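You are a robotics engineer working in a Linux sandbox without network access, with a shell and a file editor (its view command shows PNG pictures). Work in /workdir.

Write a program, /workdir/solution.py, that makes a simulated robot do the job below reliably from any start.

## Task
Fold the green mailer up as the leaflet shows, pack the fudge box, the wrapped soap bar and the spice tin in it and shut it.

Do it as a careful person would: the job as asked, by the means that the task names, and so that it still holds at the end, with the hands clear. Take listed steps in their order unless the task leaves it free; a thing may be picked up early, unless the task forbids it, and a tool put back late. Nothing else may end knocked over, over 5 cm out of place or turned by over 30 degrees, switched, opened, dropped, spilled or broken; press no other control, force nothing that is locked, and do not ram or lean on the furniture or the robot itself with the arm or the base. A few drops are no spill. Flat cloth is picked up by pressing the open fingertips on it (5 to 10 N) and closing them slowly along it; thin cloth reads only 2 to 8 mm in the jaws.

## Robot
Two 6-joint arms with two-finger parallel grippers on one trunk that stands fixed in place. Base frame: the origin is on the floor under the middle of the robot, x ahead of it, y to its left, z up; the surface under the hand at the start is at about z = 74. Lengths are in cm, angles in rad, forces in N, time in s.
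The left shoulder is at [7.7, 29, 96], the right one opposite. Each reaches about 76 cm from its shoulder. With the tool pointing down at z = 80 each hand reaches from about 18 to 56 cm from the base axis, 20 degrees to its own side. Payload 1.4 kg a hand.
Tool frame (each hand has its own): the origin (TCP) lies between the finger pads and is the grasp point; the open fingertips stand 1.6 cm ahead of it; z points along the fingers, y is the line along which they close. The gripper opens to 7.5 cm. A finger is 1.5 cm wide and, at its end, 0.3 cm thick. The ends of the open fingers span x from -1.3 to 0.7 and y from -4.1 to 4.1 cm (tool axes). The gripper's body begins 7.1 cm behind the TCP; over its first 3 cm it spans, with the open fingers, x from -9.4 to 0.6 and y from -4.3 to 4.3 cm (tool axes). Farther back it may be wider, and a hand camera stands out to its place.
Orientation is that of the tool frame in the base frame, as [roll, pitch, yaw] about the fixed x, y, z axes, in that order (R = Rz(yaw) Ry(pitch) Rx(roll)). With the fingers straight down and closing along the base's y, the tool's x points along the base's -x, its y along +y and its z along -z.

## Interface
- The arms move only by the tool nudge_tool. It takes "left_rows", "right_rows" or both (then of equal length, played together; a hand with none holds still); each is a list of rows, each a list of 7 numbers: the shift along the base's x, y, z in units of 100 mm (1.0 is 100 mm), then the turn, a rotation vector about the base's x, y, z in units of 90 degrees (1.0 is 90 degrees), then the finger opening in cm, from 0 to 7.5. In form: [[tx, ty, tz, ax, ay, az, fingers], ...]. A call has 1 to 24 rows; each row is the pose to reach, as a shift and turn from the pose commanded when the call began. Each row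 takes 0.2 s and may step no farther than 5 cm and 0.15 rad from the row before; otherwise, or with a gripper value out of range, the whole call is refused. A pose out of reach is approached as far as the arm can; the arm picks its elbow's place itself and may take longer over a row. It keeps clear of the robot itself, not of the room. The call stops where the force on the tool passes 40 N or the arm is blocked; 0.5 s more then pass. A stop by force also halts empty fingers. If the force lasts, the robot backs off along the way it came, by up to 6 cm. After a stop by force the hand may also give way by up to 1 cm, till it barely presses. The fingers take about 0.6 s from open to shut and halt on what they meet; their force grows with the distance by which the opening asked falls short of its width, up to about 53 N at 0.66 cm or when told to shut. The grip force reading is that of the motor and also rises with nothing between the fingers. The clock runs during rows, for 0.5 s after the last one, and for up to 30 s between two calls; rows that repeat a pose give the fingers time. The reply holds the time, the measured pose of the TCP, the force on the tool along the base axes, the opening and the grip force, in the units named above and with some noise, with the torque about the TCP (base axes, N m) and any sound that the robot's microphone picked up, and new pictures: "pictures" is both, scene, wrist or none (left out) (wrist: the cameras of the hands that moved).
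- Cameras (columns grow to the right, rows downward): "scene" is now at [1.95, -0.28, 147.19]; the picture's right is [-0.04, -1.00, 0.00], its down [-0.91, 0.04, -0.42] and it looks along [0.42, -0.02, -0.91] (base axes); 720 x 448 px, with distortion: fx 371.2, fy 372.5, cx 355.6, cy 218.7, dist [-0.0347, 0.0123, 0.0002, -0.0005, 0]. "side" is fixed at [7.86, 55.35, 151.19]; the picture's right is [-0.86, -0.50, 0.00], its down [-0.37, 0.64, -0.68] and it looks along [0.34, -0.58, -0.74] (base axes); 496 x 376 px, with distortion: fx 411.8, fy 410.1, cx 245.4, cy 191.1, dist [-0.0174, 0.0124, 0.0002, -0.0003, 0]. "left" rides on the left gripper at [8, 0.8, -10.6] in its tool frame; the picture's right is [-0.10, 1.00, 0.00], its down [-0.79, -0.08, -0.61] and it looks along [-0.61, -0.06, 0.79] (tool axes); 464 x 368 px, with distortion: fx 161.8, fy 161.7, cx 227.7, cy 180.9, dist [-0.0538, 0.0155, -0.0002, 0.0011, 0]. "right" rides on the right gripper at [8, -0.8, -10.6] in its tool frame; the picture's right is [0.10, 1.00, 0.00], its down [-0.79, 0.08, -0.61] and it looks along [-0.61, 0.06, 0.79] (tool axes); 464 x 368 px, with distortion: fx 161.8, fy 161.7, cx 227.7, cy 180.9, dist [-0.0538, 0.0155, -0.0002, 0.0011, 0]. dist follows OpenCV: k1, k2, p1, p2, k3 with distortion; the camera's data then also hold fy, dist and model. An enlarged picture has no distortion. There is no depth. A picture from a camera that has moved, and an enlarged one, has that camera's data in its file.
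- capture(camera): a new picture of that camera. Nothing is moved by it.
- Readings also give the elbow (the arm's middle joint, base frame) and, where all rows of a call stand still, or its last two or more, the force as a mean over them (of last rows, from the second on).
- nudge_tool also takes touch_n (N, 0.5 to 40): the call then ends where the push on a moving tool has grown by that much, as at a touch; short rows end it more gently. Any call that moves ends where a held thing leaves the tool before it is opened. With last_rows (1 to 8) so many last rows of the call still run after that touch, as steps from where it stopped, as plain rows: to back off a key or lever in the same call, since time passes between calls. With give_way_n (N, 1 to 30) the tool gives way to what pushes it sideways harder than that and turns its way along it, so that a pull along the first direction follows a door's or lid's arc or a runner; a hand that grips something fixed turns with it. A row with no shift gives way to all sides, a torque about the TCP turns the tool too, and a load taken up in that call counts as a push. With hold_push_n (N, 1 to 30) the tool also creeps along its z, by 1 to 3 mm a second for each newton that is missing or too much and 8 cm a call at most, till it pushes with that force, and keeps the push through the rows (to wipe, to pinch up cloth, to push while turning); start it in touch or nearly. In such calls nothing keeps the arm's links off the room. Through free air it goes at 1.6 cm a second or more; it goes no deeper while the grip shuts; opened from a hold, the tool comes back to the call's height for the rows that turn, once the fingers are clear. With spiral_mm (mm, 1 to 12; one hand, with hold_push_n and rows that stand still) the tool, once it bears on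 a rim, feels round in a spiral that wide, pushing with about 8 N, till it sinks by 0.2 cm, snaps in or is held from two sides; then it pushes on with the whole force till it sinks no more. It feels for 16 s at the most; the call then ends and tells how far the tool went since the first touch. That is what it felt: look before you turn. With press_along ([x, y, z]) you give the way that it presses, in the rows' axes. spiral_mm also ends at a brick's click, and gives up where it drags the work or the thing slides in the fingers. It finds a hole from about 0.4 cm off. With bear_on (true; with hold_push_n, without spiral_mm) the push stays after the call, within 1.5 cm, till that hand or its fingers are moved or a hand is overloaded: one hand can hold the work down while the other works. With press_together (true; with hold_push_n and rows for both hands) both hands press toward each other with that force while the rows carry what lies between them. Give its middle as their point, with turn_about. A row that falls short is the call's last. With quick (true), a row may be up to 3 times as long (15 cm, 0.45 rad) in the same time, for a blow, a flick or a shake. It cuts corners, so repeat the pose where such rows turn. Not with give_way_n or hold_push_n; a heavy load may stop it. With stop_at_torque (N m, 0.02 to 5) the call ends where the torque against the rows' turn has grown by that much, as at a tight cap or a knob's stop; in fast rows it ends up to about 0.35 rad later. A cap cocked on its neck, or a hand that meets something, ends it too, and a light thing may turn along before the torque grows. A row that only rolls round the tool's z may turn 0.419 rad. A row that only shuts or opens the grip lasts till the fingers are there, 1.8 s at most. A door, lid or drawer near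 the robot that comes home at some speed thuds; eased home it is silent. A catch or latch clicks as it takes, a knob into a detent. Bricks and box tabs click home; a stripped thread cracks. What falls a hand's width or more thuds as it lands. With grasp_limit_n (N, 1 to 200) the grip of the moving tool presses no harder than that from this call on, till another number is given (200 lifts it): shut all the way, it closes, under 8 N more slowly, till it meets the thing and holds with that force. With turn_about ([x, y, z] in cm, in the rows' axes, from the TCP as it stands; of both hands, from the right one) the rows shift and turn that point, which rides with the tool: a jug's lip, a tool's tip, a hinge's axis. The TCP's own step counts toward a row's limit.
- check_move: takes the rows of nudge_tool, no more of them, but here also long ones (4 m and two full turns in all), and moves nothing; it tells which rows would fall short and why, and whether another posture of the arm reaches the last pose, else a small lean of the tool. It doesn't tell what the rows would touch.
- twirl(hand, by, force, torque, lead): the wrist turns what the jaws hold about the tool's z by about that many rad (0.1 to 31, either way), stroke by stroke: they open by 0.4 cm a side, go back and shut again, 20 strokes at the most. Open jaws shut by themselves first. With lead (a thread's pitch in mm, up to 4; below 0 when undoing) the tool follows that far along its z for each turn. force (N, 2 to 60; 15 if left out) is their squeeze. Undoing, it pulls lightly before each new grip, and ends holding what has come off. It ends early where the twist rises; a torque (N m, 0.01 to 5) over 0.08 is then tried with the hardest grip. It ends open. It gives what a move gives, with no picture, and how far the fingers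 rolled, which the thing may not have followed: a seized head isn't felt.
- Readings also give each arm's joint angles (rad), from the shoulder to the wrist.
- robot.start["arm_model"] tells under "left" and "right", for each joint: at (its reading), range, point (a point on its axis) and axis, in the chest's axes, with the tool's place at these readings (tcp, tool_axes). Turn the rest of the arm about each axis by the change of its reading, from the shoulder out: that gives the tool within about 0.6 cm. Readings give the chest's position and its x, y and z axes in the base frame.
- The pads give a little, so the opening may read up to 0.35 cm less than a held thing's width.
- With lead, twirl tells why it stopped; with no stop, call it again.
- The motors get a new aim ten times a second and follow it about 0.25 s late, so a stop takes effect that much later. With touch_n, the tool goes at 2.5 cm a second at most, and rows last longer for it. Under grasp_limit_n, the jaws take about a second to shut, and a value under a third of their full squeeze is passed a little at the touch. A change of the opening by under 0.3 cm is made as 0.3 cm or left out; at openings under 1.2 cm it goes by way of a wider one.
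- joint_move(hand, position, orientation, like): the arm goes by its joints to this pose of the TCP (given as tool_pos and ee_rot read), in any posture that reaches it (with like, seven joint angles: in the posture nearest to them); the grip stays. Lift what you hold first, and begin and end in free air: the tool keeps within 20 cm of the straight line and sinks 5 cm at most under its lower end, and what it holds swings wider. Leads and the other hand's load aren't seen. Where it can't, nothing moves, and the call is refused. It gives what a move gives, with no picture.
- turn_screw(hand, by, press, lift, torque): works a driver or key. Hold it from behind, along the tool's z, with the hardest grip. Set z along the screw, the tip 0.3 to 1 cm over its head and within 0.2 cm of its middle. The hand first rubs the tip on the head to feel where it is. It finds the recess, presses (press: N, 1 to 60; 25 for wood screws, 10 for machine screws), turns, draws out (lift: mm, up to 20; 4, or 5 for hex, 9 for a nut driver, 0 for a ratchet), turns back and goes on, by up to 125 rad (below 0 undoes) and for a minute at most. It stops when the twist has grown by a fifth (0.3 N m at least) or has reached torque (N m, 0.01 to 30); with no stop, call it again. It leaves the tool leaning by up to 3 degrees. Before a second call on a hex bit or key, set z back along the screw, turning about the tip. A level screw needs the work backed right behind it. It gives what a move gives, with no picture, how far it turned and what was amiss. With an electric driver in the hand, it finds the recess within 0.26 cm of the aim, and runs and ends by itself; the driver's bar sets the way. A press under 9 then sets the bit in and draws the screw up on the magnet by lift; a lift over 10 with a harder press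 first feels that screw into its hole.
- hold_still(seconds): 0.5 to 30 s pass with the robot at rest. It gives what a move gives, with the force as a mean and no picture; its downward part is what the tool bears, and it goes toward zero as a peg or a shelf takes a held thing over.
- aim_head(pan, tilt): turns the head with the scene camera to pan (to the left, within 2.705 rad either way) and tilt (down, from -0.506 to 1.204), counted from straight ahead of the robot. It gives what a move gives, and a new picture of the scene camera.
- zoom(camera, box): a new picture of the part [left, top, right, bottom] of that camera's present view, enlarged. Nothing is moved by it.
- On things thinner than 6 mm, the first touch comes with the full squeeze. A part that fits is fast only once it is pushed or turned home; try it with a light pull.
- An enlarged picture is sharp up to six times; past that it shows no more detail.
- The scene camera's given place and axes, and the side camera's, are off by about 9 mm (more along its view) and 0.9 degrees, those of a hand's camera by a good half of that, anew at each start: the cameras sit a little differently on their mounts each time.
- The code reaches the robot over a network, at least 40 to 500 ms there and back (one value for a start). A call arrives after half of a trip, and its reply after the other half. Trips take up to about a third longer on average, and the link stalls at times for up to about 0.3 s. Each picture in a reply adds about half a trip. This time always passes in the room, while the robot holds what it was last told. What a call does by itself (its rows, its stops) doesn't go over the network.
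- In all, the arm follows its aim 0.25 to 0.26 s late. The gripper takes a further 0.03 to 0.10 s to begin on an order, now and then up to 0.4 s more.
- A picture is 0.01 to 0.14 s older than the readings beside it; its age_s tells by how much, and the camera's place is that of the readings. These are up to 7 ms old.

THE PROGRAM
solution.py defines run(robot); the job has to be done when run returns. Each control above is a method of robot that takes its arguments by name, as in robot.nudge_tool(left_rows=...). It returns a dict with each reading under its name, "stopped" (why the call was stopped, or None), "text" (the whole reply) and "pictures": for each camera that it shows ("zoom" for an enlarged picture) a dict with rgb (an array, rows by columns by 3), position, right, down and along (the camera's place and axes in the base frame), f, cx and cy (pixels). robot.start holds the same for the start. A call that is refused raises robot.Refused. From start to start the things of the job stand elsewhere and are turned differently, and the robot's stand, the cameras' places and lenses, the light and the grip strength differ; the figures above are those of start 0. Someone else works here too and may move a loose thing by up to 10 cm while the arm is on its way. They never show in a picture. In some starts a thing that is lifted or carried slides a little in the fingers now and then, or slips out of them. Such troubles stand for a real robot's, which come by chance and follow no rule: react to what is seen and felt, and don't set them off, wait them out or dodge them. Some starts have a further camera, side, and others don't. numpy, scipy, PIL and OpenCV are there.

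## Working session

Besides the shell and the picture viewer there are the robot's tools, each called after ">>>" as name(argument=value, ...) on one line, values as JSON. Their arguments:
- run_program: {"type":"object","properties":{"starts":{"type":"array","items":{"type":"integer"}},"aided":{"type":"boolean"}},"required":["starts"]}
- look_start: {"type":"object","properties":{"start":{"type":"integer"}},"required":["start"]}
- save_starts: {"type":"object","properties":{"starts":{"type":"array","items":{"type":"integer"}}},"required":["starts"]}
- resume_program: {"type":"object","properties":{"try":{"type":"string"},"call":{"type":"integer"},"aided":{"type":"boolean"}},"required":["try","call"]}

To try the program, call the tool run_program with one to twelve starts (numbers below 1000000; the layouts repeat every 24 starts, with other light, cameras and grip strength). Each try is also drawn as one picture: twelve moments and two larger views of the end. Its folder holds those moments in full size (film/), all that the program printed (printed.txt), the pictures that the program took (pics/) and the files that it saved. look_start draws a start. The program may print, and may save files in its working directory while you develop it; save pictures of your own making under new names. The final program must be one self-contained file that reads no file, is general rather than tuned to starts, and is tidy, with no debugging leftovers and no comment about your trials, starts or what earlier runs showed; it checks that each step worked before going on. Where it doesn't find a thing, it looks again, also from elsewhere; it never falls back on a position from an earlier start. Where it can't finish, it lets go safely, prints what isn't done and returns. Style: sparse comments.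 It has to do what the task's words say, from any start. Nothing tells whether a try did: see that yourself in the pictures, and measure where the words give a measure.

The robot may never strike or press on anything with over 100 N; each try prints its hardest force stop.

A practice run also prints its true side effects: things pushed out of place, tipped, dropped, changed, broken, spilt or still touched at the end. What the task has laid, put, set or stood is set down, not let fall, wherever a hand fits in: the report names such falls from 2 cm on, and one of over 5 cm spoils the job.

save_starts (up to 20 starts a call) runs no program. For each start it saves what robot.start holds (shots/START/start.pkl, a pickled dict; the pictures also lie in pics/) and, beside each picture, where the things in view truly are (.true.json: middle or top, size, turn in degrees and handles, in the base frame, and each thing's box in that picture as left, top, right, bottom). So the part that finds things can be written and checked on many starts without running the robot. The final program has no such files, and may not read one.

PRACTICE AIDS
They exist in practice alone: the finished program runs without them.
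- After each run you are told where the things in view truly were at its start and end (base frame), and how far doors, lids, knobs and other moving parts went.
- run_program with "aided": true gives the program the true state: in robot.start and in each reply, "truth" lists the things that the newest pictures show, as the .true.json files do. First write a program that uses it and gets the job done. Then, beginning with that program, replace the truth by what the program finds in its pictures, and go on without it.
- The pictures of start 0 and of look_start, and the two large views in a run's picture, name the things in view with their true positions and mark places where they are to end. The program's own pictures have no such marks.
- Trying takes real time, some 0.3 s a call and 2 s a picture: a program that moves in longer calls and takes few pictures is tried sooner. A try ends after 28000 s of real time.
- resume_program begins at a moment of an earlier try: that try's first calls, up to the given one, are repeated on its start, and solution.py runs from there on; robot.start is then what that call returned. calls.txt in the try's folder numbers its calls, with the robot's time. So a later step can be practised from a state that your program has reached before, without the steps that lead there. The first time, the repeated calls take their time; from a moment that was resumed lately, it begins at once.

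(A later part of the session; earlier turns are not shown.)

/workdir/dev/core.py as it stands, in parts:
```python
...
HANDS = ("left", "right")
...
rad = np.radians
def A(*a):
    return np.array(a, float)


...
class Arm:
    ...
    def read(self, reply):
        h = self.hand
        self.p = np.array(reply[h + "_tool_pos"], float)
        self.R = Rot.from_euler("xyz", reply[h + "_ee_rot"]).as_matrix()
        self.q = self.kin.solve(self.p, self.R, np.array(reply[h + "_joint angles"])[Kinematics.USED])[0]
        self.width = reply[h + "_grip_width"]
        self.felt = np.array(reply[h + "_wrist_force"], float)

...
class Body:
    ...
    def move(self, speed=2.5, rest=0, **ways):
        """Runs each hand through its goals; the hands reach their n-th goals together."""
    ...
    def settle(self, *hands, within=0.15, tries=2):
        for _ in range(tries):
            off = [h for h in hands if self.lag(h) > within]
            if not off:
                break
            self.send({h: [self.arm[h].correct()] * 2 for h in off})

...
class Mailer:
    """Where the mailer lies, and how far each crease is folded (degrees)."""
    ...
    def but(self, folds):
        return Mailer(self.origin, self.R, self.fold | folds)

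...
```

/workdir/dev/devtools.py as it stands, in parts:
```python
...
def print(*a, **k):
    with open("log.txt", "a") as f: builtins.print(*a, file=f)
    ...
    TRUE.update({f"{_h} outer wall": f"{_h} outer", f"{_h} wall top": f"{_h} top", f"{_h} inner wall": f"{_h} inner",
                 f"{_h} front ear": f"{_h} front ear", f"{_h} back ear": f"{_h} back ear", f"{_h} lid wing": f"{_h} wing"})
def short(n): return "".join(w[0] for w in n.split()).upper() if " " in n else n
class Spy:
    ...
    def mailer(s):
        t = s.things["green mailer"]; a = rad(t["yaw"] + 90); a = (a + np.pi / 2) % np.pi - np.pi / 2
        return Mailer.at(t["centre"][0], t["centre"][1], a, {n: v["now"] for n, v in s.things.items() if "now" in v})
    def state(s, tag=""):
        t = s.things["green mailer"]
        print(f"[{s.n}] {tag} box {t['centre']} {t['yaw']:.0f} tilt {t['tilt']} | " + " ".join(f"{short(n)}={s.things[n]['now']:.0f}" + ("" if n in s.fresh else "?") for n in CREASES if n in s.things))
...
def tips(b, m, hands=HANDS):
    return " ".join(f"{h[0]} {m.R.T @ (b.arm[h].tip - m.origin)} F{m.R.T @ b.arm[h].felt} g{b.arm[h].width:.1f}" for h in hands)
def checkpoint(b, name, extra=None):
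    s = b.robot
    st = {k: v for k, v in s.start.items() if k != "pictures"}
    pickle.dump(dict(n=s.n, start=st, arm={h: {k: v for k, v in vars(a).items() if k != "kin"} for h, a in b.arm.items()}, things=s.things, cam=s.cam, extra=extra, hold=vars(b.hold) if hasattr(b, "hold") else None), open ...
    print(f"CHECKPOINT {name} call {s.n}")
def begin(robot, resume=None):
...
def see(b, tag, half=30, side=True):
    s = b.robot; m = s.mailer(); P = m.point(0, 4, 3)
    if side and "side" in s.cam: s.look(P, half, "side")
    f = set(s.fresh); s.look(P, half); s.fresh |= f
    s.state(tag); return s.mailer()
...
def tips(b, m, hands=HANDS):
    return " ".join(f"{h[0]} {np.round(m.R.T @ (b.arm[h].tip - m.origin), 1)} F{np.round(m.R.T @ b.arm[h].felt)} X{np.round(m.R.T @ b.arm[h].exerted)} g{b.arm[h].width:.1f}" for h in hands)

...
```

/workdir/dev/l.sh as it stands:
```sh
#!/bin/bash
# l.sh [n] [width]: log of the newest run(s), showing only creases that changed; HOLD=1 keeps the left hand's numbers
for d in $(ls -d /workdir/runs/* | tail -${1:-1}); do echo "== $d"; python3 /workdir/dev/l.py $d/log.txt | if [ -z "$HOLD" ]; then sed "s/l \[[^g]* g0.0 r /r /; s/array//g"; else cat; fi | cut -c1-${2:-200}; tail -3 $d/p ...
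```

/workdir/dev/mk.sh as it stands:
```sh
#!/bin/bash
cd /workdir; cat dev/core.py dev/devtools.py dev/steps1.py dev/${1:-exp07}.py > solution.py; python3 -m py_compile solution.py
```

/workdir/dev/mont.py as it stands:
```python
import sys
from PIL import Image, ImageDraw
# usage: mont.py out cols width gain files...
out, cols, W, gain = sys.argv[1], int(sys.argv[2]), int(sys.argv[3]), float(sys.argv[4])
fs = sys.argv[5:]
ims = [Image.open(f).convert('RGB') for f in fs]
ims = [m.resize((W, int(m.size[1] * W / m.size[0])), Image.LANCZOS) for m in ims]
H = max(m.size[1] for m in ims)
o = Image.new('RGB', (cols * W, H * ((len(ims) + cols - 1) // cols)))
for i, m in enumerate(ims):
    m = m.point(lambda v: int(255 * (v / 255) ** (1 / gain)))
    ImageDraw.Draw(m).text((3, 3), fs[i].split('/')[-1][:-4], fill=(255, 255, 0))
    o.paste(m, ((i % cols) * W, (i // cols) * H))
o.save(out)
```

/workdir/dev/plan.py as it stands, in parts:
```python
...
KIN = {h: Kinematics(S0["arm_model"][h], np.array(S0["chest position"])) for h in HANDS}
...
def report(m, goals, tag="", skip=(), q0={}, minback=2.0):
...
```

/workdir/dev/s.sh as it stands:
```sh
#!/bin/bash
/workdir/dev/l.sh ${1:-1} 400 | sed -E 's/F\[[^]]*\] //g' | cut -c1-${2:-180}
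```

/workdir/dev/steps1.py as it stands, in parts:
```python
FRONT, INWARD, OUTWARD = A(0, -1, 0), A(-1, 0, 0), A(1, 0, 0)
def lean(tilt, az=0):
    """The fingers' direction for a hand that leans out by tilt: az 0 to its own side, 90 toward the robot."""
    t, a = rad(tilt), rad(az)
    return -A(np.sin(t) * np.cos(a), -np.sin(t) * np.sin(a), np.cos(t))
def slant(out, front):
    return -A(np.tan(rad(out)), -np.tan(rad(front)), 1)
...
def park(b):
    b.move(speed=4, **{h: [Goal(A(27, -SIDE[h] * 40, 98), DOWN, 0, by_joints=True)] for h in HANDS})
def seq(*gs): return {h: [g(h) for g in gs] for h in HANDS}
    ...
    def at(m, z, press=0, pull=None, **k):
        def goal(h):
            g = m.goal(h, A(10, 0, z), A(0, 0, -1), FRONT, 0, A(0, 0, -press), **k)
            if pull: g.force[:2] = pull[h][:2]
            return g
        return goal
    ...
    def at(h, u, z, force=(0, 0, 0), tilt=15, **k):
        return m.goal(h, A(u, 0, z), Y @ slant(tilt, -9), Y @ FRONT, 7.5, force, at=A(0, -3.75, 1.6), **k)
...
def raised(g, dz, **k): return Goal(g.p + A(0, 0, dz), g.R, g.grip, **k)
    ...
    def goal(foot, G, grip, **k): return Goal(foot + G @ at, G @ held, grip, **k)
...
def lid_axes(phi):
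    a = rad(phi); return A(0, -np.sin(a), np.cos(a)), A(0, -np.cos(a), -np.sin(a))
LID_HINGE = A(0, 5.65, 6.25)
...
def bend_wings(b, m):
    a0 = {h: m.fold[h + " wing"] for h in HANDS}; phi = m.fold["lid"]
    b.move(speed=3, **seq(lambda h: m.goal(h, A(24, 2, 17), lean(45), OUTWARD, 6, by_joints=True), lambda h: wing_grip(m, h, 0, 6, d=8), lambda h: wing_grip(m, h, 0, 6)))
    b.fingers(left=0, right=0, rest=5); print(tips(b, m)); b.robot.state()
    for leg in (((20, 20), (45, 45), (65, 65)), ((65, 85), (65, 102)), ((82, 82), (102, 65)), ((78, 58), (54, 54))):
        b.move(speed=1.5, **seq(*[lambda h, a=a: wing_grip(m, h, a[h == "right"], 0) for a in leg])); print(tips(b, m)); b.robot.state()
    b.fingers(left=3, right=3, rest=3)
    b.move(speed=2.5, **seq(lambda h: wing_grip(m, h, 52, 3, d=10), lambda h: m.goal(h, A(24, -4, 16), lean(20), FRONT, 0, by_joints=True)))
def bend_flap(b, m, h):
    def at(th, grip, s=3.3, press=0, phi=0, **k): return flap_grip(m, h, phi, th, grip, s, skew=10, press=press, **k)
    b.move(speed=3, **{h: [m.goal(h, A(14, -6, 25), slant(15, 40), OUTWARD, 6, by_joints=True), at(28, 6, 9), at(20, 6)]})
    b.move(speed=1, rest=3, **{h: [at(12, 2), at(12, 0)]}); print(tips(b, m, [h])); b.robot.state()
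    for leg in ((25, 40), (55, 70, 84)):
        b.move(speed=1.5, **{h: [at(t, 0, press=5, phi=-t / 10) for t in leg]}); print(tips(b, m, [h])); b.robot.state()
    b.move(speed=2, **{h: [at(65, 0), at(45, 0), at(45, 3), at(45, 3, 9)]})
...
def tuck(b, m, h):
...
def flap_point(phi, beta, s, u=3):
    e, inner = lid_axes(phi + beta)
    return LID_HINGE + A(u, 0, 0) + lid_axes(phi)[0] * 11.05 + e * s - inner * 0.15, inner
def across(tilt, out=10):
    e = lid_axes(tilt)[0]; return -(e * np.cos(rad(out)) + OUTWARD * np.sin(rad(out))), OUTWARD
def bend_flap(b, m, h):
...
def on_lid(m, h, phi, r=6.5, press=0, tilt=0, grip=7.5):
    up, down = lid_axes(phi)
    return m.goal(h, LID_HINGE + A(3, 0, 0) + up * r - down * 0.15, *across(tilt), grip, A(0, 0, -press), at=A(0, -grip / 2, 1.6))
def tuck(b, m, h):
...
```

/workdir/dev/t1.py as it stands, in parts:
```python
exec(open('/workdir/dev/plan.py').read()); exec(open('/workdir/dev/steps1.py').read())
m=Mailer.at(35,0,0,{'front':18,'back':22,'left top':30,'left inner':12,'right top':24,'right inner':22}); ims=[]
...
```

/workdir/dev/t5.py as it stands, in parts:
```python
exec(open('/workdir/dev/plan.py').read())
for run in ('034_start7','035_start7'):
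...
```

View /workdir/pics/m.png

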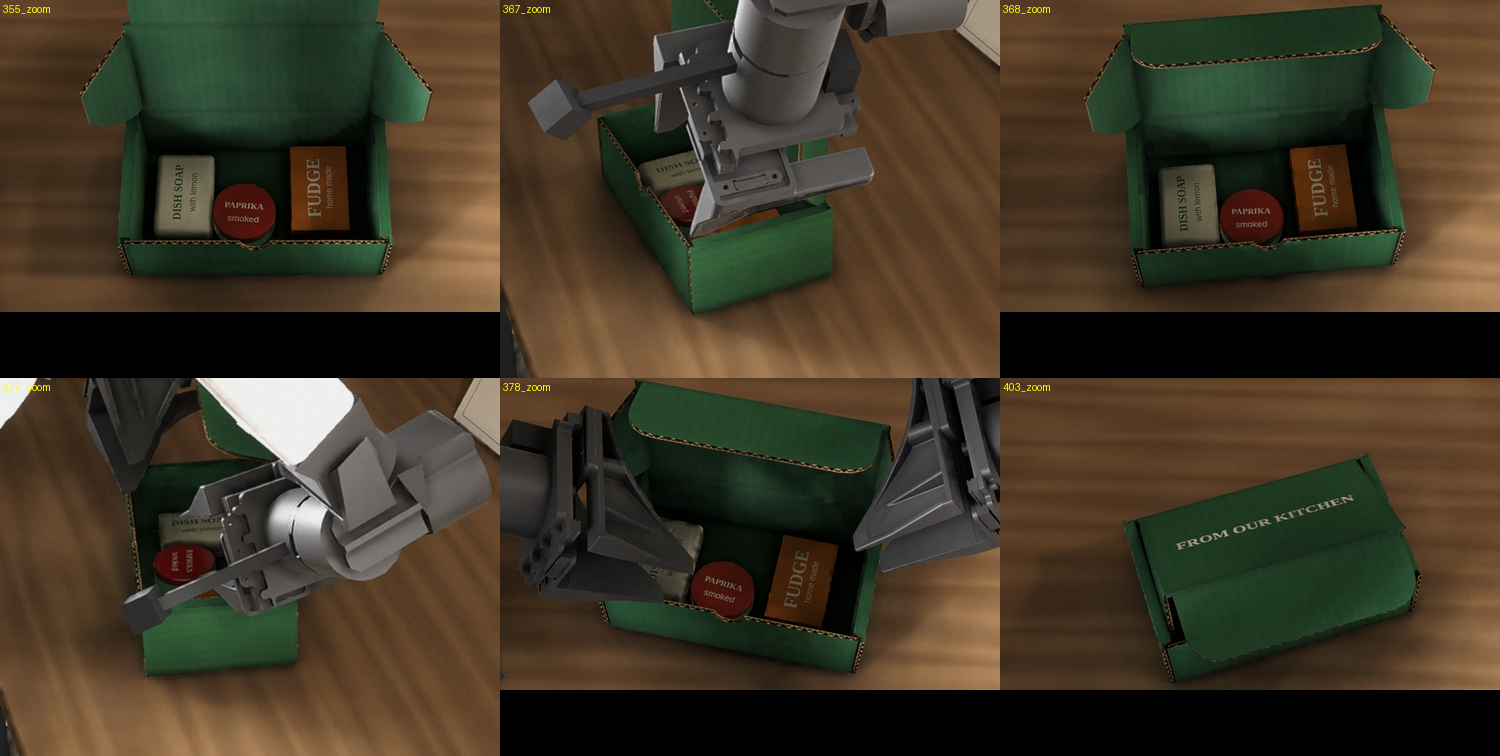

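```bash
cd /workdir
cat >> dev/steps1.py <<'E'
def jaws(m, h, phi, u, front, grip, r=6.8, slope=58, force=(0, 0, 0), twist=0, **k):
    """front fingertip at u, `front` ahead of the lid's plane"""
    up, inner = lid_axes(phi); up2 = lid_axes(phi + twist)[0]
    z = -(OUTWARD * np.sin(rad(slope)) + up2 * np.cos(rad(slope)))
    return m.goal(h, LID_HINGE + A(u, 0, 0) + up * r + inner * front, z, up2, grip, force, at=A(0, -grip / 2, 1.6), **k)
E
cat > dev/t3.py <<'E'
exec(open('/workdir/dev/plan.py').read()); exec(open('/workdir/dev/steps1.py').read())
F={'front':89,'back':89}
for h in HANDS: F.update({h+' outer':90,h+' top':82,h+' inner':98,h+' front ear':90,h+' back ear':90})
print(KIN['right'].range)
for x,y in ((33,0),(39,0),(43,0),(39,6)):
  m=Mailer.at(x,y,0,F); q0={}
  for p,a,u,f,g in ((0,50,13,1.5,3.5),(0,90,9,3,4.2),(0,132,5.7,3,4.2),(0,175,5.7,0.5,0.6),(30,175,5.7,0.5,0.6),(58,175,5.7,0.5,0.6),(58,90,11,1,1.6)):
    k=m.but({'left wing':a,'right wing':a,'lid':p,'flap':70}); report(k,{h:jaws(k,h,p,u,f,g) for h in HANDS},f"{x} {p} {a}",q0=q0,skip=('lid','left wing','right wing')); print('    ',q0['right'])
E
python3 dev/t3.py
```

```text
[[-2.58  3.02]
 [-1.54  2.06]
 [ 0.03  3.05]
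 [-1.54  1.54]
 [ 0.03  3.11]
 [-2.06  2.06]]
33 0 50 | l ik0.0 j4:0.52 tab9.4 x34..44 flap:7.0,left outer:8.8 | r ik0.0 j4:0.52 tab9.4 x34..44 flap:7.0,right outer:8.8 | hands 25.4
     [-0.02  0.55  2.07  0.56  0.56  1.52]
33 0 90 | l ik0.0 j5:0.30 tab9.4 x32..43 flap:3.4,left outer:6.3 | r ik0.0 j5:0.30 tab9.4 x32..43 flap:3.4,right outer:6.3 | hands 17.4
     [0.1  0.48 2.19 0.31 0.57 1.76]
33 0 132 | l ik0.0 j5:0.12 tab9.4 x32..43 flap:1.7,left outer:5.5 | r ik0.0 j5:0.12 tab9.4 x32..43 flap:1.7,right outer:5.5 | hands 10.8
     [0.2  0.48 2.22 0.14 0.59 1.94]
33 0 175 | l ik0.0 j5:0.13 tab9.4 x33..43 flap:1.5,left outer:5.5 | r ik0.0 j5:0.13 tab9.4 x33..43 flap:1.5,right outer:5.5 | hands 10.8
     [0.2  0.49 2.18 0.16 0.59 1.93]
33 30 175 | l ik0.0 j5:0.16 tab6.5 x23..41 flap:1.4,left outer:4.0 | r ik0.0 j5:0.16 tab6.5 x23..41 flap:1.4,right outer:4.0 | hands 10.8
     [ 0.24  0.43  2.6  -0.67  0.71  1.9 ]
33 58 175 | l ik3.3 j3:0.04 tab3.6 x17..38 flap:1.4,left outer:1.7 | r ik3.2 j3:0.04 tab3.6 x17..38 flap:1.4,right outer:1.7 | hands 10.8
     [ 0.29  0.8   2.79 -1.5   0.82  1.78]
33 58 90 | l ik0.0 j3:0.05 tab3.6 x17..38 left outer:4.2,left top:4.2 | r ik0.0 j3:0.05 tab3.6 x17..38 right outer:4.2,right top:4.2 | hands 21.4
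     [ 0.05  0.75  2.82 -1.48  0.61  1.62]
39 0 50 | l ik0.0 j4:0.52 tab9.4 x40..50 flap:7.0,left outer:8.8 | r ik0.0 j4:0.52 tab9.4 x40..50 flap:7.0,right outer:8.8 | hands 25.4
     [-0.02  0.71  1.76  0.7   0.56  1.53]
39 0 90 | l ik0.0 j5:0.33 tab9.4 x39..49 flap:3.4,left outer:6.3 | r ik0.0 j5:0.33 tab9.4 x39..49 flap:3.4,right outer:6.3 | hands 17.4
     [0.08 0.65 1.88 0.47 0.56 1.73]
39 0 132 | l ik0.0 j5:0.17 tab9.4 x38..49 flap:1.7,left outer:5.5 | r ik0.0 j5:0.17 tab9.4 x38..49 flap:1.7,right outer:5.5 | hands 10.8
     [0.17 0.64 1.91 0.32 0.58 1.88]
39 0 175 | l ik0.0 j5:0.18 tab9.4 x39..49 flap:1.5,left outer:5.5 | r ik0.0 j5:0.18 tab9.4 x39..49 flap:1.5,right outer:5.5 | hands 10.8
     [0.17 0.66 1.87 0.35 0.58 1.88]
39 30 175 | l ik0.0 j5:0.21 tab6.5 x29..47 flap:1.4,left outer:4.0 | r ik0.0 j5:0.21 tab6.5 x29..47 flap:1.4,right outer:4.0 | hands 10.8
     [ 0.2   0.54  2.34 -0.49  0.68  1.85]
39 58 175 | l ik0.0 j3:0.20 tab3.6 x23..44 flap:1.4,left outer:1.7 | r ik0.0 j3:0.20 tab3.6 x23..44 flap:1.4,right outer:1.7 | hands 10.8
     [ 0.23  0.77  2.56 -1.34  0.76  1.75]
39 58 90 | l ik0.0 j3:0.32 tab3.6 x23..44 left outer:4.2,left top:4.2 | r ik0.0 j3:0.32 tab3.6 x23..44 right outer:4.2,right top:4.2 | hands 21.4
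     [ 0.04  0.73  2.58 -1.22  0.6   1.61]
43 0 50 | l ik0.0 j5:0.52 tab9.4 x44..54 flap:7.0,left outer:8.8 | r ik0.0 j4:0.52 tab9.4 x44..54 flap:7.0,right outer:8.8 | hands 25.4
     [-0.02  0.84  1.52  0.81  0.56  1.54]
43 0 90 | l ik0.0 j5:0.34 tab9.4 x43..53 flap:3.4,left outer:6.3 | r ik0.0 j5:0.35 tab9.4 x43..53 flap:3.4,right outer:6.3 | hands 17.4
     [0.08 0.77 1.66 0.59 0.56 1.71]
43 0 132 | l ik0.0 j5:0.20 tab9.4 x42..53 flap:1.7,left outer:5.5 | r ik0.0 j5:0.20 tab9.4 x42..53 flap:1.7,right outer:5.5 | hands 10.8
     [0.15 0.76 1.69 0.45 0.58 1.86]
43 0 175 | l ik0.0 j5:0.21 tab9.4 x43..53 flap:1.5,left outer:5.5 | r ik0.0 j5:0.21 tab9.4 x43..53 flap:1.5,right outer:5.5 | hands 10.8
     [0.15 0.78 1.64 0.48 0.58 1.85]
43 30 175 | l ik0.0 j5:0.24 tab6.5 x33..51 flap:1.4,left outer:4.0 | r ik0.0 j5:0.24 tab6.5 x33..51 flap:1.4,right outer:4.0 | hands 10.8
     [ 0.18  0.62  2.15 -0.37  0.66  1.82]
43 58 175 | l ik0.0 j5:0.33 tab3.6 x27..48 flap:1.4,left outer:1.7 | r ik0.0 j5:0.33 tab3.6 x27..48 flap:1.4,right outer:1.7 | hands 10.8
     [ 0.2   0.79  2.4  -1.18  0.74  1.73]
43 58 90 | l ik0.0 j5:0.45 tab3.6 x27..48 left outer:4.2,left top:4.2 | r ik0.0 j5:0.45 tab3.6 x27..48 right outer:4.2,right top:4.2 | hands 21.4
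     [ 0.04  0.75  2.42 -1.07  0.59  1.61]
39 0 50 | l ik0.0 j4:0.55 tab9.4 x40..51 flap:7.0,left outer:8.8 | r ik0.0 j5:0.24 tab9.4 x39..50 flap:7.0,right outer:8.8 | hands 25.4
     [0.13 0.68 1.84 0.42 0.57 1.82]
39 0 90 | l ik0.0 j4:0.53 tab9.4 x39..49 flap:3.4,left outer:6.3 | r ik0.0 j5:0.06 tab9.4 x38..49 flap:3.4,right outer:6.3 | hands 17.4
     [0.24 0.64 1.92 0.22 0.6  2.  ]
39 0 132 | l ik0.0 j5:0.46 tab9.4 x39..49 flap:1.7,left outer:5.5 | r ik2.2 j5:0.04 tab9.4 x37..49 flap:1.7,right outer:5.5 | hands 10.8
     [0.32 0.66 1.91 0.11 0.63 2.02]
39 0 175 | l ik0.0 j5:0.46 tab9.4 x39..49 flap:1.5,left outer:5.5 | r ik2.1 j5:0.04 tab9.4 x38..49 flap:1.5,right outer:5.5 | hands 10.8
     [0.31 0.68 1.87 0.13 0.63 2.02]
39 30 175 | l ik0.0 j5:0.46 tab6.5 x30..47 flap:1.4,left outer:4.0 | r ik0.1 j5:0.04 tab6.5 x28..47 flap:1.4,right outer:4.0 | hands 10.8
     [ 0.37  0.59  2.29 -0.62  0.8   2.02]
39 58 175 | l ik0.0 j3:0.34 tab3.6 x23..44 flap:1.4,left outer:1.7 | r ik0.0 j3:0.18 tab3.6 x23..44 flap:1.4,right outer:1.7 | hands 10.8
     [ 0.42  0.79  2.48 -1.35  0.94  1.84]
39 58 90 | l ik0.0 j4:0.39 tab3.6 x24..44 left outer:4.2,left top:4.2 | r ik0.0 j3:0.19 tab3.6 x23..44 right outer:4.2,right top:4.2 | hands 21.4
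     [ 0.25  0.77  2.55 -1.34  0.78  1.76]
```

```bash
cd /workdir; cat >> dev/steps1.py <<'E'
def lower_lid(b, m):
    p0 = m.fold["lid"]
    def go(speed, *ps, rest=0, **k):
        b.move(speed=speed, rest=rest, **seq(*[lambda h, p=p: jaws(m, h, *p, **k) for p in ps])); print(tips(b, m)); b.robot.state()
    b.move(speed=3, **seq(lambda h: jaws(m, h, p0, 21, 1.5, 3.5, r=10, by_joints=True), lambda h: jaws(m, h, p0, 13, 1.5, 3.5)))
    b.settle(*HANDS)
    go(1, (p0, 10.6, 2, 3.6), (p0, 8.7, 3, 4.3))
    go(1, (p0, 5.7, 3, 4.3))
    go(0.5, (p0, 5.7, 1.5, 2.2), (p0, 5.7, 0.5, 0.8), (p0, 5.7, 0.3, 0), rest=3)
    for ps in ((12, 25), (40, 56)):
        b.move(speed=1.5, **seq(*[lambda h, p=p: jaws(m, h, p, 5.7, 0.3, 0, force=-lid_axes(p)[0] * 3 + lid_axes(p)[1] * 1.5) for p in ps])); print(tips(b, m)); b.robot.state()
    see(b, "low", 20)
    go(1, (56, 5.7, 0.3, 0), (56, 5.7, 1.3, 1.6), rest=1)
    go(1, (56, 11, 1.3, 1.6))
    b.move(speed=3, **seq(lambda h: jaws(m, h, 45, 20, 1.3, 1.6), lambda h: m.goal(h, A(24, -3, 16), lean(25), FRONT, 7.5, by_joints=True)))
E
cat > dev/exp07.py <<'E'

def run(robot):
    b, s, _ = begin(robot, ("071_start7", "flap"))
    m = s.mailer()
    lower_lid(b, m); m = see(b, "lowered", 20); checkpoint(b, "lowered")
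    if m.fold["lid"] < 20: return
    tuck(b, m, "right"); park(b); m = see(b, "shut", 20); checkpoint(b, "shut")
E
dev/mk.sh
```

```text
(no output)
```

>>> resume_program(try="071_start7", call=299, aided=true)

```text
start 7: the program ran to its end; ended at 728 s after 31 calls; force stops 0; side effects: none; picture: runs/072_start7/film.png
truly, at the start (base frame, cm): green mailer middle [36.7, -3.3, 74.1], turned -53.0 degrees; fudge box middle [35.0, -34.4, 75.0], turned -104.0 degrees; green mailer inside top [37.0, -3.1, 74.3], turned -53.0 degrees; wrapped soap bar middle [49.4, -33.0, 75.0], turned -94.0 degrees; spice tin middle [44.8, 30.7, 75.0], turned -104.0 degrees; green mailer right front ear middle [37.0, -18.1, 74.1], turned to -0.0 degrees (shut 90.0, open 0.0); green mailer front wall middle [29.7, -8.5, 74.1], turned to 0.0 degrees (shut 90.0, open 0.0); green mailer right outer wall middle [44.4, -13.7, 74.1], turned to -0.0 degrees (shut 90.0, open 0.0); green mailer right wall top middle [46.4, -16.4, 74.1], turned to 0.0 degrees (shut 90.0, open 0.0); green mailer left outer wall middle [28.9, 7.0, 74.1], turned to -0.0 degrees (shut 90.0, open 0.0); green mailer left wall top middle [26.9, 9.7, 74.1], turned to 0.0 degrees (shut 90.0, open 0.0); green mailer right inner wall middle [48.4, -19.1, 74.1], turned to 0.0 degrees (shut 90.0, open 0.0); green mailer left front ear middle [22.6, 1.2, 74.1], turned to -0.0 degrees (shut 90.0, open 0.0); green mailer left inner wall middle [24.9, 12.4, 74.1], turned to 0.0 degrees (shut 90.0, open 0.0); green mailer left back ear middle [36.3, 11.4, 74.1], turned to 0.0 degrees (shut 90.0, open 0.0); green mailer back wall middle [43.6, 1.9, 74.1], turned to -0.0 degrees (shut 90.0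, open 0.0)
truly, at the end (base frame, cm): green mailer middle [32.3, -4.4, 74.1], turned -107.0 degrees; fudge box middle [31.7, -9.5, 75.3], turned -17.0 degrees; green mailer inside top [32.7, -4.5, 74.3], turned -107.0 degrees; wrapped soap bar middle [34.4, 0.9, 75.3], turned -17.0 degrees; spice tin middle [31.4, -3.1, 75.3], turned -111.0 degrees; green mailer right wall top middle [29.6, -13.5, 80.3], turned to 80.5 degrees (shut 90.0, open 0.0); green mailer right lid wing middle [29.9, -12.2, 82.3], turned to 101.5 degrees (shut 90.0, open 0.0); green mailer right outer wall middle [29.5, -13.8, 77.2], turned to 89.6 degrees (shut 90.0, open 0.0); green mailer right inner wall middle [29.7, -13.1, 77.4], turned to 98.8 degrees (shut 90.0, open 0.0); green mailer right front ear middle [26.6, -12.6, 77.1], turned to 89.5 degrees (shut 90.0, open 0.0); green mailer lid middle [33.7, -4.8, 83.9], turned to 47.3 degrees (shut 90.0, open 0.0); green mailer tuck flap middle [27.4, -2.9, 86.3], turned to 68.8 degrees (shut 90.0, open 0.0); green mailer left wall top middle [35.1, 4.8, 80.3], turned to 77.8 degrees (shut 90.0, open 0.0); green mailer left lid wing middle [34.6, 3.6, 82.3], turned to 101.7 degrees (shut 90.0, open 0.0); green mailer left front ear middle [32.0, 5.7, 77.1], turned to 89.5 degrees (shut 90.0, open 0.0); green mailer left outer wall middle [35.2, 5.1, 77.2], turned to 89.7 degrees (shut 90.0, open 0.0)
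truly, parts that move: green mailer right front ear turns from 90 (shut) to 0 (open) degrees: -0 at the start, -0 to 89.5 on the way, 89.5 at the end; green mailer front wall turns from 90 (shut) to 0 (open) degrees: 0 at the start, 0 to 89.5 on the way, 89.5 at the end; green mailer right outer wall turns from 90 (shut) to 0 (open) degrees: -0 at the start, -0 to 89.6 on the way, 89.6 at the end; green mailer right wall top turns from 90 (shut) to 0 (open) degrees: 0 at the start, 0 to 81.5 on the way, 80.5 at the end; green mailer left outer wall turns from 90 (shut) to 0 (open) degrees: -0 at the start, -0 to 89.7 on the way, 89.7 at the end; green mailer left wall top turns from 90 (shut) to 0 (open) degrees: 0 at the start, 0 to 78.7 on the way, 77.8 at the end; green mailer right inner wall turns from 90 (shut) to 0 (open) degrees: 0 at the start, 0 to 98.8 on the way, 98.8 at the end; green mailer left front ear turns from 90 (shut) to 0 (open) degrees: -0 at the start, -0 to 89.5 on the way, 89.5 at the end
```

```bash
cd /workdir; dev/s.sh 1 220; d=$(ls -d runs/*|tail -1); python3 dev/mont.py pics/m.png 3 500 0.8 $(ls $d/pics/*.png | tail -8)
```

```text
== /workdir/runs/072_start7
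l [-9.1 4.8 12.4] X[2 1 1] g4.3 r [9.4 4.9 12.2] X[-2 0 1] g4.3 [303] box [40.5, -0.6, 74.1] -85 tilt 0 | front=89 lid=2 flap=70 LO=90 LT=78 LI=101 LW=83 RO=90 RT=81 RI=98 RFE=90 RW=88
 IK miss left 0.6 [44.82 6.86 87.91] [0.18 0.62 1.97 0.17 0.61 2.02] 
l [-6.2 4.6 12.6] X[3 1 0] g4.3 r [6.2 4.8 12.3] X[-2 1 1] g4.3 [304] box [41.0, -0.5, 74.1] -85 tilt 0 | lid=-2 LW=121 RW=127
 IK miss left 0.5 [45.27 6.9 87.9 ] [0.18 0.63 1.94 0.19 0.61 2.02] 
l [-6 5.4 12.7] X[2 0 0] g0.6 r [6.2 5.3 12.6] X[-2 1 0] g0.6 [305] box [40.2, -0.7, 74.2] -86 tilt 0 | back=90 LW=172 RW=172
l [-6 2.3 11.9] X[2 1 -3] g0.6 r [6.2 2.2 11.6] X[-3 1 -3] g0.6 [306] box [39.8, -0.7, 74.1] -86 tilt 0 | lid=23
l [-6.1 -0.4 9.3] X[3 3 -3] g0.6 r [6.3 -0.2 9.1] X[-3 3 -2] g0.6 [307] | lid=55 LFE=90
[309] low box [39.9, -0.7, 74.1] -86 tilt 0 | 
l [-6 -0.2 9.5] X[2 1 -0] g1.6 r [6.2 -0.2 9.3] X[-3 1 -0] g1.6 [310] | lid=50 LW=153 RW=158
l [-11 -0.7 9.3] X[0 1 1] g1.6 r [10.9 -0.1 10 ] X[1 -1 -1] g1.6 [311] box [39.6, -2.6, 74.1] -91 tilt 0 | lid=40 LW=102 RW=115
[314] lowered box [39.6, -2.7, 74.1] -92 tilt 0 | lid=27 RW=102
CHECKPOINT lowered call 314 
 IK miss right 12.21 [42.15 -7.02 94.62] [0.5 1.14 0.19 1.5 1.18 -1.05] 
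 IK miss right 12.22 [39.96 -6.08 90.22] [0.54 1.19 0.28 1.5 1.17 -1.01] 
r [-3.1 9.3 16.5] X[-1 1 -5] g6.5 [316] | 
r [3 -0.3 12 ] X[0 -1 2] g5.9 [317] box [35.9, -4.4, 74.1] -102 tilt 0 | lid=39
r [3.5 -2.6 10.1] X[-0 1 -2] g5.3 [318] box [35.2, -4.9, 74.1] -102 tilt 0 | lid=62
r [3.5 -2.9 8.6] X[-0 1 -2] g4.4 [319] | lid=74
r [3.6 -2.9 8.4] X[-1 2 -7] g4.4 [320] | lid=77
r [3.6 -2.9 8.2] X[-1 2 -9] g4.4 [321] | 
[323] tucked | 
CHECKPOINT tucked call 323 
r [3.2 -3.6 7.9] X[-1 -1 -5] g7.4 [324] box [33.2, -4.5, 74.1] -104 tilt 0 | LW=104
r [3.1 -3.6 7.8] X[-1 -1 -11] g7.4 [325] | 
r [3.2 -3.7 7.6] X[-2 0 -19] g7.4 [326] | LW=107
[330] shut box [32.3, -4.4, 74.1] -107 tilt 0 | lid=47 LW=102
CHECKPOINT shut call 330 
```

```bash
cd /workdir
cat >> dev/steps1.py <<'E'
def lower_lid(b, m, g=1.3):
    p0 = m.fold["lid"]
    def go(speed, *ps, rest=0, **k):
        b.move(speed=speed, rest=rest, **seq(*[lambda h, p=p: jaws(m, h, *p, **k) for p in ps])); print(tips(b, m)); b.robot.state()
    b.move(speed=3, **seq(lambda h: jaws(m, h, p0, 21, 1.5, 3.5, r=10, by_joints=True), lambda h: jaws(m, h, p0, 13, 1.5, 3.5)))
    b.settle(*HANDS)
    go(1, (p0, 10.6, 2, 3.6), (p0, 8.7, 3, 4.3), (p0, 5.7, 3, 4.3))
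    go(0.5, (p0, 5.7, 1.8, 2.2), (p0, 5.7, g - 0.15, g), rest=3)
    for ps in ((12, 25), (40, 52, 62)):
        b.move(speed=1.5, **seq(*[lambda h, p=p: jaws(m, h, p, 5.7, g - 0.15, g, force=-lid_axes(p)[0] * 3 + lid_axes(p)[1] * 1.8) for p in ps])); print(tips(b, m)); b.robot.state()
    go(1, (50, 5.7, g, g + 0.3), (38, 5.7, 2.6, 3.8), rest=1)
    go(1, (38, 11, 2.2, 3.8))
    b.move(speed=3, **seq(lambda h: jaws(m, h, 35, 20, 2.2, 3.8), lambda h: m.goal(h, A(24, -3, 16), lean(25), FRONT, 7.5, by_joints=True)))
def corner(m, h, phi, beta, s, r, gap=0, press=0, least=5, **k):
    front, inner = flap_point(phi, beta, s); up, down = lid_axes(phi)
    rear = LID_HINGE + A(3, 0, 0) + up * r - down * 0.15; d = rear - front
    z, x = across(max(least, np.degrees(np.arctan2(d[2], d[1]))), 14); grip = min(7.5, np.linalg.norm(d) + gap / 2)
    return m.goal(h, front - z * gap, z, x, grip, A(0, 0, -press), at=A(0, grip / 2, 1.6), **k)
def tuck(b, m, h):
    p0, b0 = m.fold["lid"], m.fold["flap"]
    b.move(speed=3, **{h: [m.goal(h, A(18, -6, 20), slant(20, 20), OUTWARD, 7.5, by_joints=True), corner(m, h, p0, b0, 3.8, 7.5, 3.5, least=20, by_joints=True), corner(m, h, p0, b0, 3.8, 7.5, 0.5, least=15)]}); print(tips(b, m, [h])); b.robot.state()
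    for p, q, s, r, f in ((45, 85, 3.8, 7.5, 2), (52, 105, 3.7, 7, 3), (57, 116, 3.5, 6.5, 3.5), (64, 116, 3.1, 6.5, 4), (72, 114, 2.4, 6.5, 4)):
        b.move(speed=1, rest=1, **{h: [corner(m, h, p, q, s, r, press=f)]}); print(tips(b, m, [h])); see(b, "", 16)
    checkpoint(b, "tucked")
    for leg in ([(76, 6.5, 4, 5, 4.6), (78, 6.5, 5, 5, 7.5)], [(86, 6.5, 7, 0)], [(93, 6.5, 12, -5)]):
        b.move(speed=1, rest=2, **{h: [on_lid(m, h, *p) for p in leg]}); print(tips(b, m, [h])); b.robot.state()
    b.move(speed=2, **{h: [on_lid(m, h, 90), raised(on_lid(m, h, 90), 8)]})
E
dev/mk.sh
```

```text
(no output)
```

>>> resume_program(try="071_start7", call=299, aided=true)

```text
start 7: the program ran to its end; ended at 692 s after 12 calls; force stops 0; side effects: none; picture: runs/073_start7/film.png
truly, at the start (base frame, cm): green mailer middle [36.7, -3.3, 74.1], turned -53.0 degrees; fudge box middle [35.0, -34.4, 75.0], turned -104.0 degrees; green mailer inside top [37.0, -3.1, 74.3], turned -53.0 degrees; wrapped soap bar middle [49.4, -33.0, 75.0], turned -94.0 degrees; spice tin middle [44.8, 30.7, 75.0], turned -104.0 degrees; green mailer right front ear middle [37.0, -18.1, 74.1], turned to -0.0 degrees (shut 90.0, open 0.0); green mailer front wall middle [29.7, -8.5, 74.1], turned to 0.0 degrees (shut 90.0, open 0.0); green mailer right outer wall middle [44.4, -13.7, 74.1], turned to -0.0 degrees (shut 90.0, open 0.0); green mailer right wall top middle [46.4, -16.4, 74.1], turned to 0.0 degrees (shut 90.0, open 0.0); green mailer left outer wall middle [28.9, 7.0, 74.1], turned to -0.0 degrees (shut 90.0, open 0.0); green mailer left wall top middle [26.9, 9.7, 74.1], turned to 0.0 degrees (shut 90.0, open 0.0); green mailer right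 inner wall middle [48.4, -19.1, 74.1], turned to 0.0 degrees (shut 90.0, open 0.0); green mailer left front ear middle [22.6, 1.2, 74.1], turned to -0.0 degrees (shut 90.0, open 0.0); green mailer left inner wall middle [24.9, 12.4, 74.1], turned to 0.0 degrees (shut 90.0, open 0.0); green mailer left back ear middle [36.3, 11.4, 74.1], turned to 0.0 degrees (shut 90.0, open 0.0); green mailer back wall middle [43.6, 1.9, 74.1], turned to -0.0 degrees (shut 90.0, open 0.0)
truly, at the end (base frame, cm): green mailer middle [31.8, 0.2, 74.1], turned -70.0 degrees; fudge box middle [34.3, -4.4, 75.3], turned 21.0 degrees; green mailer inside top [32.2, 0.3, 74.3], turned -70.0 degrees; wrapped soap bar middle [30.2, 5.8, 75.3], turned 20.0 degrees; spice tin middle [30.3, 0.6, 75.3], turned -74.0 degrees; green mailer left lid wing middle [31.5, 10.8, 85.7], turned to 52.8 degrees (shut 90.0, open 0.0); green mailer right lid wing middle [38.7, -8.1, 85.7], turned to 48.8 degrees (shut 90.0, open 0.0); green mailer left wall top middle [28.5, 9.1, 80.3], turned to 78.0 degrees (shut 90.0, open 0.0); green mailer right wall top middle [35.1, -8.7, 80.3], turned to 80.8 degrees (shut 90.0, open 0.0); green mailer left outer wall middle [28.4, 9.4, 77.2], turned to 89.7 degrees (shut 90.0, open 0.0); green mailer left inner wall middle [28.6, 8.7, 77.4], turned to 101.2 degrees (shut 90.0, open 0.0); green mailer right outer wall middle [35.2, -9.0, 77.2], turned to 89.6 degrees (shut 90.0, open 0.0); green mailer right front ear middle [32.1, -9.8, 77.1], turned to 89.5 degrees (shut 90.0, open 0.0); green mailer lid middle [36.7, 2.0, 85.7], turned to 1.6 degrees (shut 90.0, open 0.0); green mailer right inner wall middle [35.0, -8.4, 77.4], turned to 98.5 degrees (shut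 90.0, open 0.0); green mailer tuck flap middle [34.1, 1.0, 92.0], turned to 69.3 degrees (shut 90.0, open 0.0)
truly, parts that move: green mailer right front ear turns from 90 (shut) to 0 (open) degrees: -0 at the start, -0 to 89.5 on the way, 89.5 at the end; green mailer front wall turns from 90 (shut) to 0 (open) degrees: 0 at the start, 0 to 0 on the way, 0 at the end; green mailer right outer wall turns from 90 (shut) to 0 (open) degrees: -0 at the start, -0 to 89.6 on the way, 89.6 at the end; green mailer right wall top turns from 90 (shut) to 0 (open) degrees: 0 at the start, 0 to 80.9 on the way, 80.8 at the end; green mailer left outer wall turns from 90 (shut) to 0 (open) degrees: -0 at the start, -0 to 89.7 on the way, 89.7 at the end; green mailer left wall top turns from 90 (shut) to 0 (open) degrees: 0 at the start, 0 to 78.2 on the way, 78 at the end; green mailer right inner wall turns from 90 (shut) to 0 (open) degrees: 0 at the start, 0 to 98.5 on the way, 98.5 at the end; green mailer left front ear turns from 90 (shut) to 0 (open) degrees: -0 at the start, -0 to 89.5 on the way, 89.5 at the end
```

```bash
cd /workdir; dev/s.sh 1 220; d=$(ls -d runs/*|tail -1); python3 dev/mont.py pics/m.png 4 400 0.8 $(ls $d/pics/*.png | tail -12)
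```

```text
== /workdir/runs/073_start7
 IK miss left 0.6 [44.82 6.86 87.91] [0.18 0.62 1.97 0.17 0.61 2.02] 
l [-5.9 4.7 12.7] X[1 0 0] g4.3 r [6.1 5.1 13.3] X[-2 1 -1] g4.3 [303] box [36.3, 1.4, 74.1] -78 tilt 0 | back=91 lid=2 flap=70 LO=90 LT=78 LI=101 LW=53 RO=90 RT=81 RI=98 RW=49
 IK miss left 0.57 [44.97 6.87 87.91] [0.18 0.62 1.96 0.18 0.61 2.02] 
 IK miss left 0.52 [45.17 6.89 87.91] [0.18 0.63 1.95 0.19 0.61 2.02] 
l [-5.9 5.2 12.7] X[0 -0 0] g1.3 r [6 5.4 13.6] X[-2 1 -1] g1.3 [304] | 
l [-6.5 1.3 9.6] X[0 0 1] g1.3 r [6.4 1.4 9.7] X[-2 1 0] g1.3 [305] box [33.8, 0.8, 74.1] -76 tilt 0 | front=89 RFE=90
 IK miss left 1.07 [38.55 6.31 83.4 ] [0.28 0.86 2.57 -1.5 0.9 1.79] 
l [-6.7 -0.5 6.3] X[2 1 0] g1.3 r [6.6 -0.2 7.3] X[-3 1 0] g1.3 [306] box [32.0, 0.2, 74.1] -70 tilt 0 | 
l [-5.6 0.8 11 ] X[-1 -0 1] g3.8 r [6 1.2 11.1] X[-1 -0 -0] g3.8 [307] box [31.8, 0.2, 74.1] -69 tilt 0 | 
l [-11 0.8 10.9] X[-0 1 1] g3.8 r [11.2 1.2 11.1] X[-1 0 0] g3.8 [308] box [31.8, 0.2, 74.1] -70 tilt 0 | 
[311] lowered | LBE=90
CHECKPOINT lowered call 311 
```

View /workdir/pics/m.png

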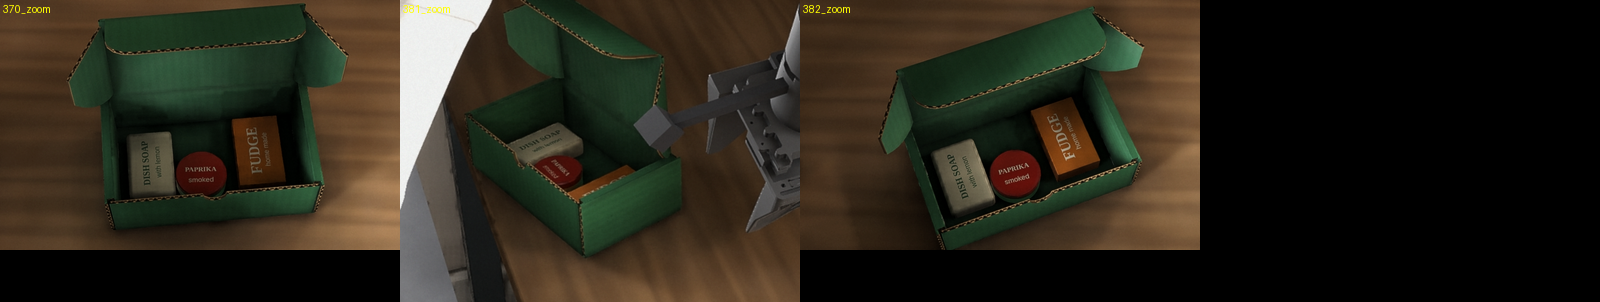

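```bash
cd /workdir
cat > dev/exp07.py <<'E'

def run(robot):
    b, s, _ = begin(robot, ("072_start7", "lowered"))
    m = s.mailer()
    tuck(b, m, "right"); park(b); m = see(b, "shut", 20); checkpoint(b, "shut")
E
dev/mk.sh
```

```text
(no output)
```

>>> resume_program(try="072_start7", call=314, aided=true)

```text
start 7: the program ran to its end; ended at 724 s after 23 calls; force stops 0; side effects: none; picture: runs/074_start7/film.png
truly, at the start (base frame, cm): green mailer middle [36.7, -3.3, 74.1], turned -53.0 degrees; fudge box middle [35.0, -34.4, 75.0], turned -104.0 degrees; green mailer inside top [37.0, -3.1, 74.3], turned -53.0 degrees; wrapped soap bar middle [49.4, -33.0, 75.0], turned -94.0 degrees; spice tin middle [44.8, 30.7, 75.0], turned -104.0 degrees; green mailer right front ear middle [37.0, -18.1, 74.1], turned to -0.0 degrees (shut 90.0, open 0.0); green mailer front wall middle [29.7, -8.5, 74.1], turned to 0.0 degrees (shut 90.0, open 0.0); green mailer right outer wall middle [44.4, -13.7, 74.1], turned to -0.0 degrees (shut 90.0, open 0.0); green mailer right wall top middle [46.4, -16.4, 74.1], turned to 0.0 degrees (shut 90.0, open 0.0); green mailer left outer wall middle [28.9, 7.0, 74.1], turned to -0.0 degrees (shut 90.0, open 0.0); green mailer left wall top middle [26.9, 9.7, 74.1], turned to 0.0 degrees (shut 90.0, open 0.0); green mailer right inner wall middle [48.4, -19.1, 74.1], turned to 0.0 degrees (shut 90.0, open 0.0); green mailer left front ear middle [22.6, 1.2, 74.1], turned to -0.0 degrees (shut 90.0, open 0.0); green mailer left inner wall middle [24.9, 12.4, 74.1], turned to 0.0 degrees (shut 90.0, open 0.0); green mailer left back ear middle [36.3, 11.4, 74.1], turned to 0.0 degrees (shut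 90.0, open 0.0); green mailer back wall middle [43.6, 1.9, 74.1], turned to -0.0 degrees (shut 90.0, open 0.0)
truly, at the end (base frame, cm): green mailer middle [40.0, -2.9, 74.1], turned -91.0 degrees; fudge box middle [40.5, -8.0, 75.3], turned -1.0 degrees; green mailer inside top [40.4, -2.9, 74.3], turned -91.0 degrees; wrapped soap bar middle [40.3, 2.7, 75.3], turned -1.0 degrees; spice tin middle [38.5, -2.0, 75.3], turned -95.0 degrees; green mailer right wall top middle [39.8, -12.4, 80.3], turned to 80.1 degrees (shut 90.0, open 0.0); green mailer right front ear middle [36.6, -12.4, 77.1], turned to 89.5 degrees (shut 90.0, open 0.0); green mailer right outer wall middle [39.8, -12.8, 77.2], turned to 89.6 degrees (shut 90.0, open 0.0); green mailer right lid wing middle [39.5, -11.2, 79.2], turned to 101.6 degrees (shut 90.0, open 0.0); green mailer right inner wall middle [39.8, -12.1, 77.4], turned to 99.1 degrees (shut 90.0, open 0.0); green mailer left wall top middle [40.2, 6.6, 80.3], turned to 77.5 degrees (shut 90.0, open 0.0); green mailer left front ear middle [37.0, 6.6, 77.1], turned to 89.5 degrees (shut 90.0, open 0.0); green mailer left outer wall middle [40.2, 6.9, 77.2], turned to 89.7 degrees (shut 90.0, open 0.0); green mailer left lid wing middle [39.8, 5.3, 79.3], turned to 103.3 degrees (shut 90.0, open 0.0); green mailer left inner wall middle [40.2, 6.2, 77.4], turned to 101.7 degrees (shut 90.0, open 0.0); green mailer tuck flap middle [34.7, -2.8, 79.8], turned to 99.8 degrees (shut 90.0, open 0.0)
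truly, parts that move: green mailer right front ear turns from 90 (shut) to 0 (open) degrees: -0 at the start, -0 to 89.5 on the way, 89.5 at the end; green mailer front wall turns from 90 (shut) to 0 (open) degrees: 0 at the start, 0 to 89.5 on the way, 89.3 at the end; green mailer right outer wall turns from 90 (shut) to 0 (open) degrees: -0 at the start, -0 to 89.6 on the way, 89.6 at the end; green mailer right wall top turns from 90 (shut) to 0 (open) degrees: 0 at the start, 0 to 80.9 on the way, 80.1 at the end; green mailer left outer wall turns from 90 (shut) to 0 (open) degrees: -0 at the start, -0 to 89.7 on the way, 89.7 at the end; green mailer left wall top turns from 90 (shut) to 0 (open) degrees: 0 at the start, 0 to 78.2 on the way, 77.5 at the end; green mailer right inner wall turns from 90 (shut) to 0 (open) degrees: 0 at the start, 0 to 99.1 on the way, 99.1 at the end; green mailer left front ear turns from 90 (shut) to 0 (open) degrees: -0 at the start, -0 to 89.5 on the way, 89.5 at the end
```

```bash
cd /workdir; dev/s.sh 1 220; d=$(ls -d runs/*|tail -1); python3 dev/mont.py pics/m.png 4 400 0.8 $(ls $d/pics/*.png | tail -12)
```

```text
== /workdir/runs/074_start7
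r [3.3 -0.4 16.8] X[-0 -0 1] g6.5 [315] box [39.6, -2.7, 74.1] -92 tilt 0 | front=90 back=91 lid=28 flap=69 LT=78 LW=102 RO=90 RT=80 RI=99 RFE=90 RW=102
r [3 -2.8 11.7] X[0 0 -1] g5.6 [318] | lid=46 flap=82 LI=101
r [3.2 -3.2 9.8] X[0 1 -3] g5.0 [321] box [39.7, -2.7, 74.1] -91 tilt 0 | lid=58 flap=86
r [3.4 -2.4 9 ] X[-0 0 -3] g4.6 [324] box [40.0, -2.9, 74.1] -91 tilt 0 | lid=61 flap=104
r [3.4 -2.5 8.3] X[-0 -0 -3] g4.3 [327] | lid=65 flap=109
r [3.3 -2.9 7.5] X[-0 -0 -3] g4.3 [330] | lid=73 flap=103
CHECKPOINT tucked call 330 
r [3.1 -3.7 7 ] X[0 -2 -2] g7.5 [331] | lid=77 flap=100
r [3.3 -3.7 7.1] X[-1 -1 -8] g7.5 [332] | 
r [3.3 -3.7 7.3] X[-1 -1 -16] g7.5 [333] | 
[337] shut | LO=90 LFE=90
CHECKPOINT shut call 337 
```

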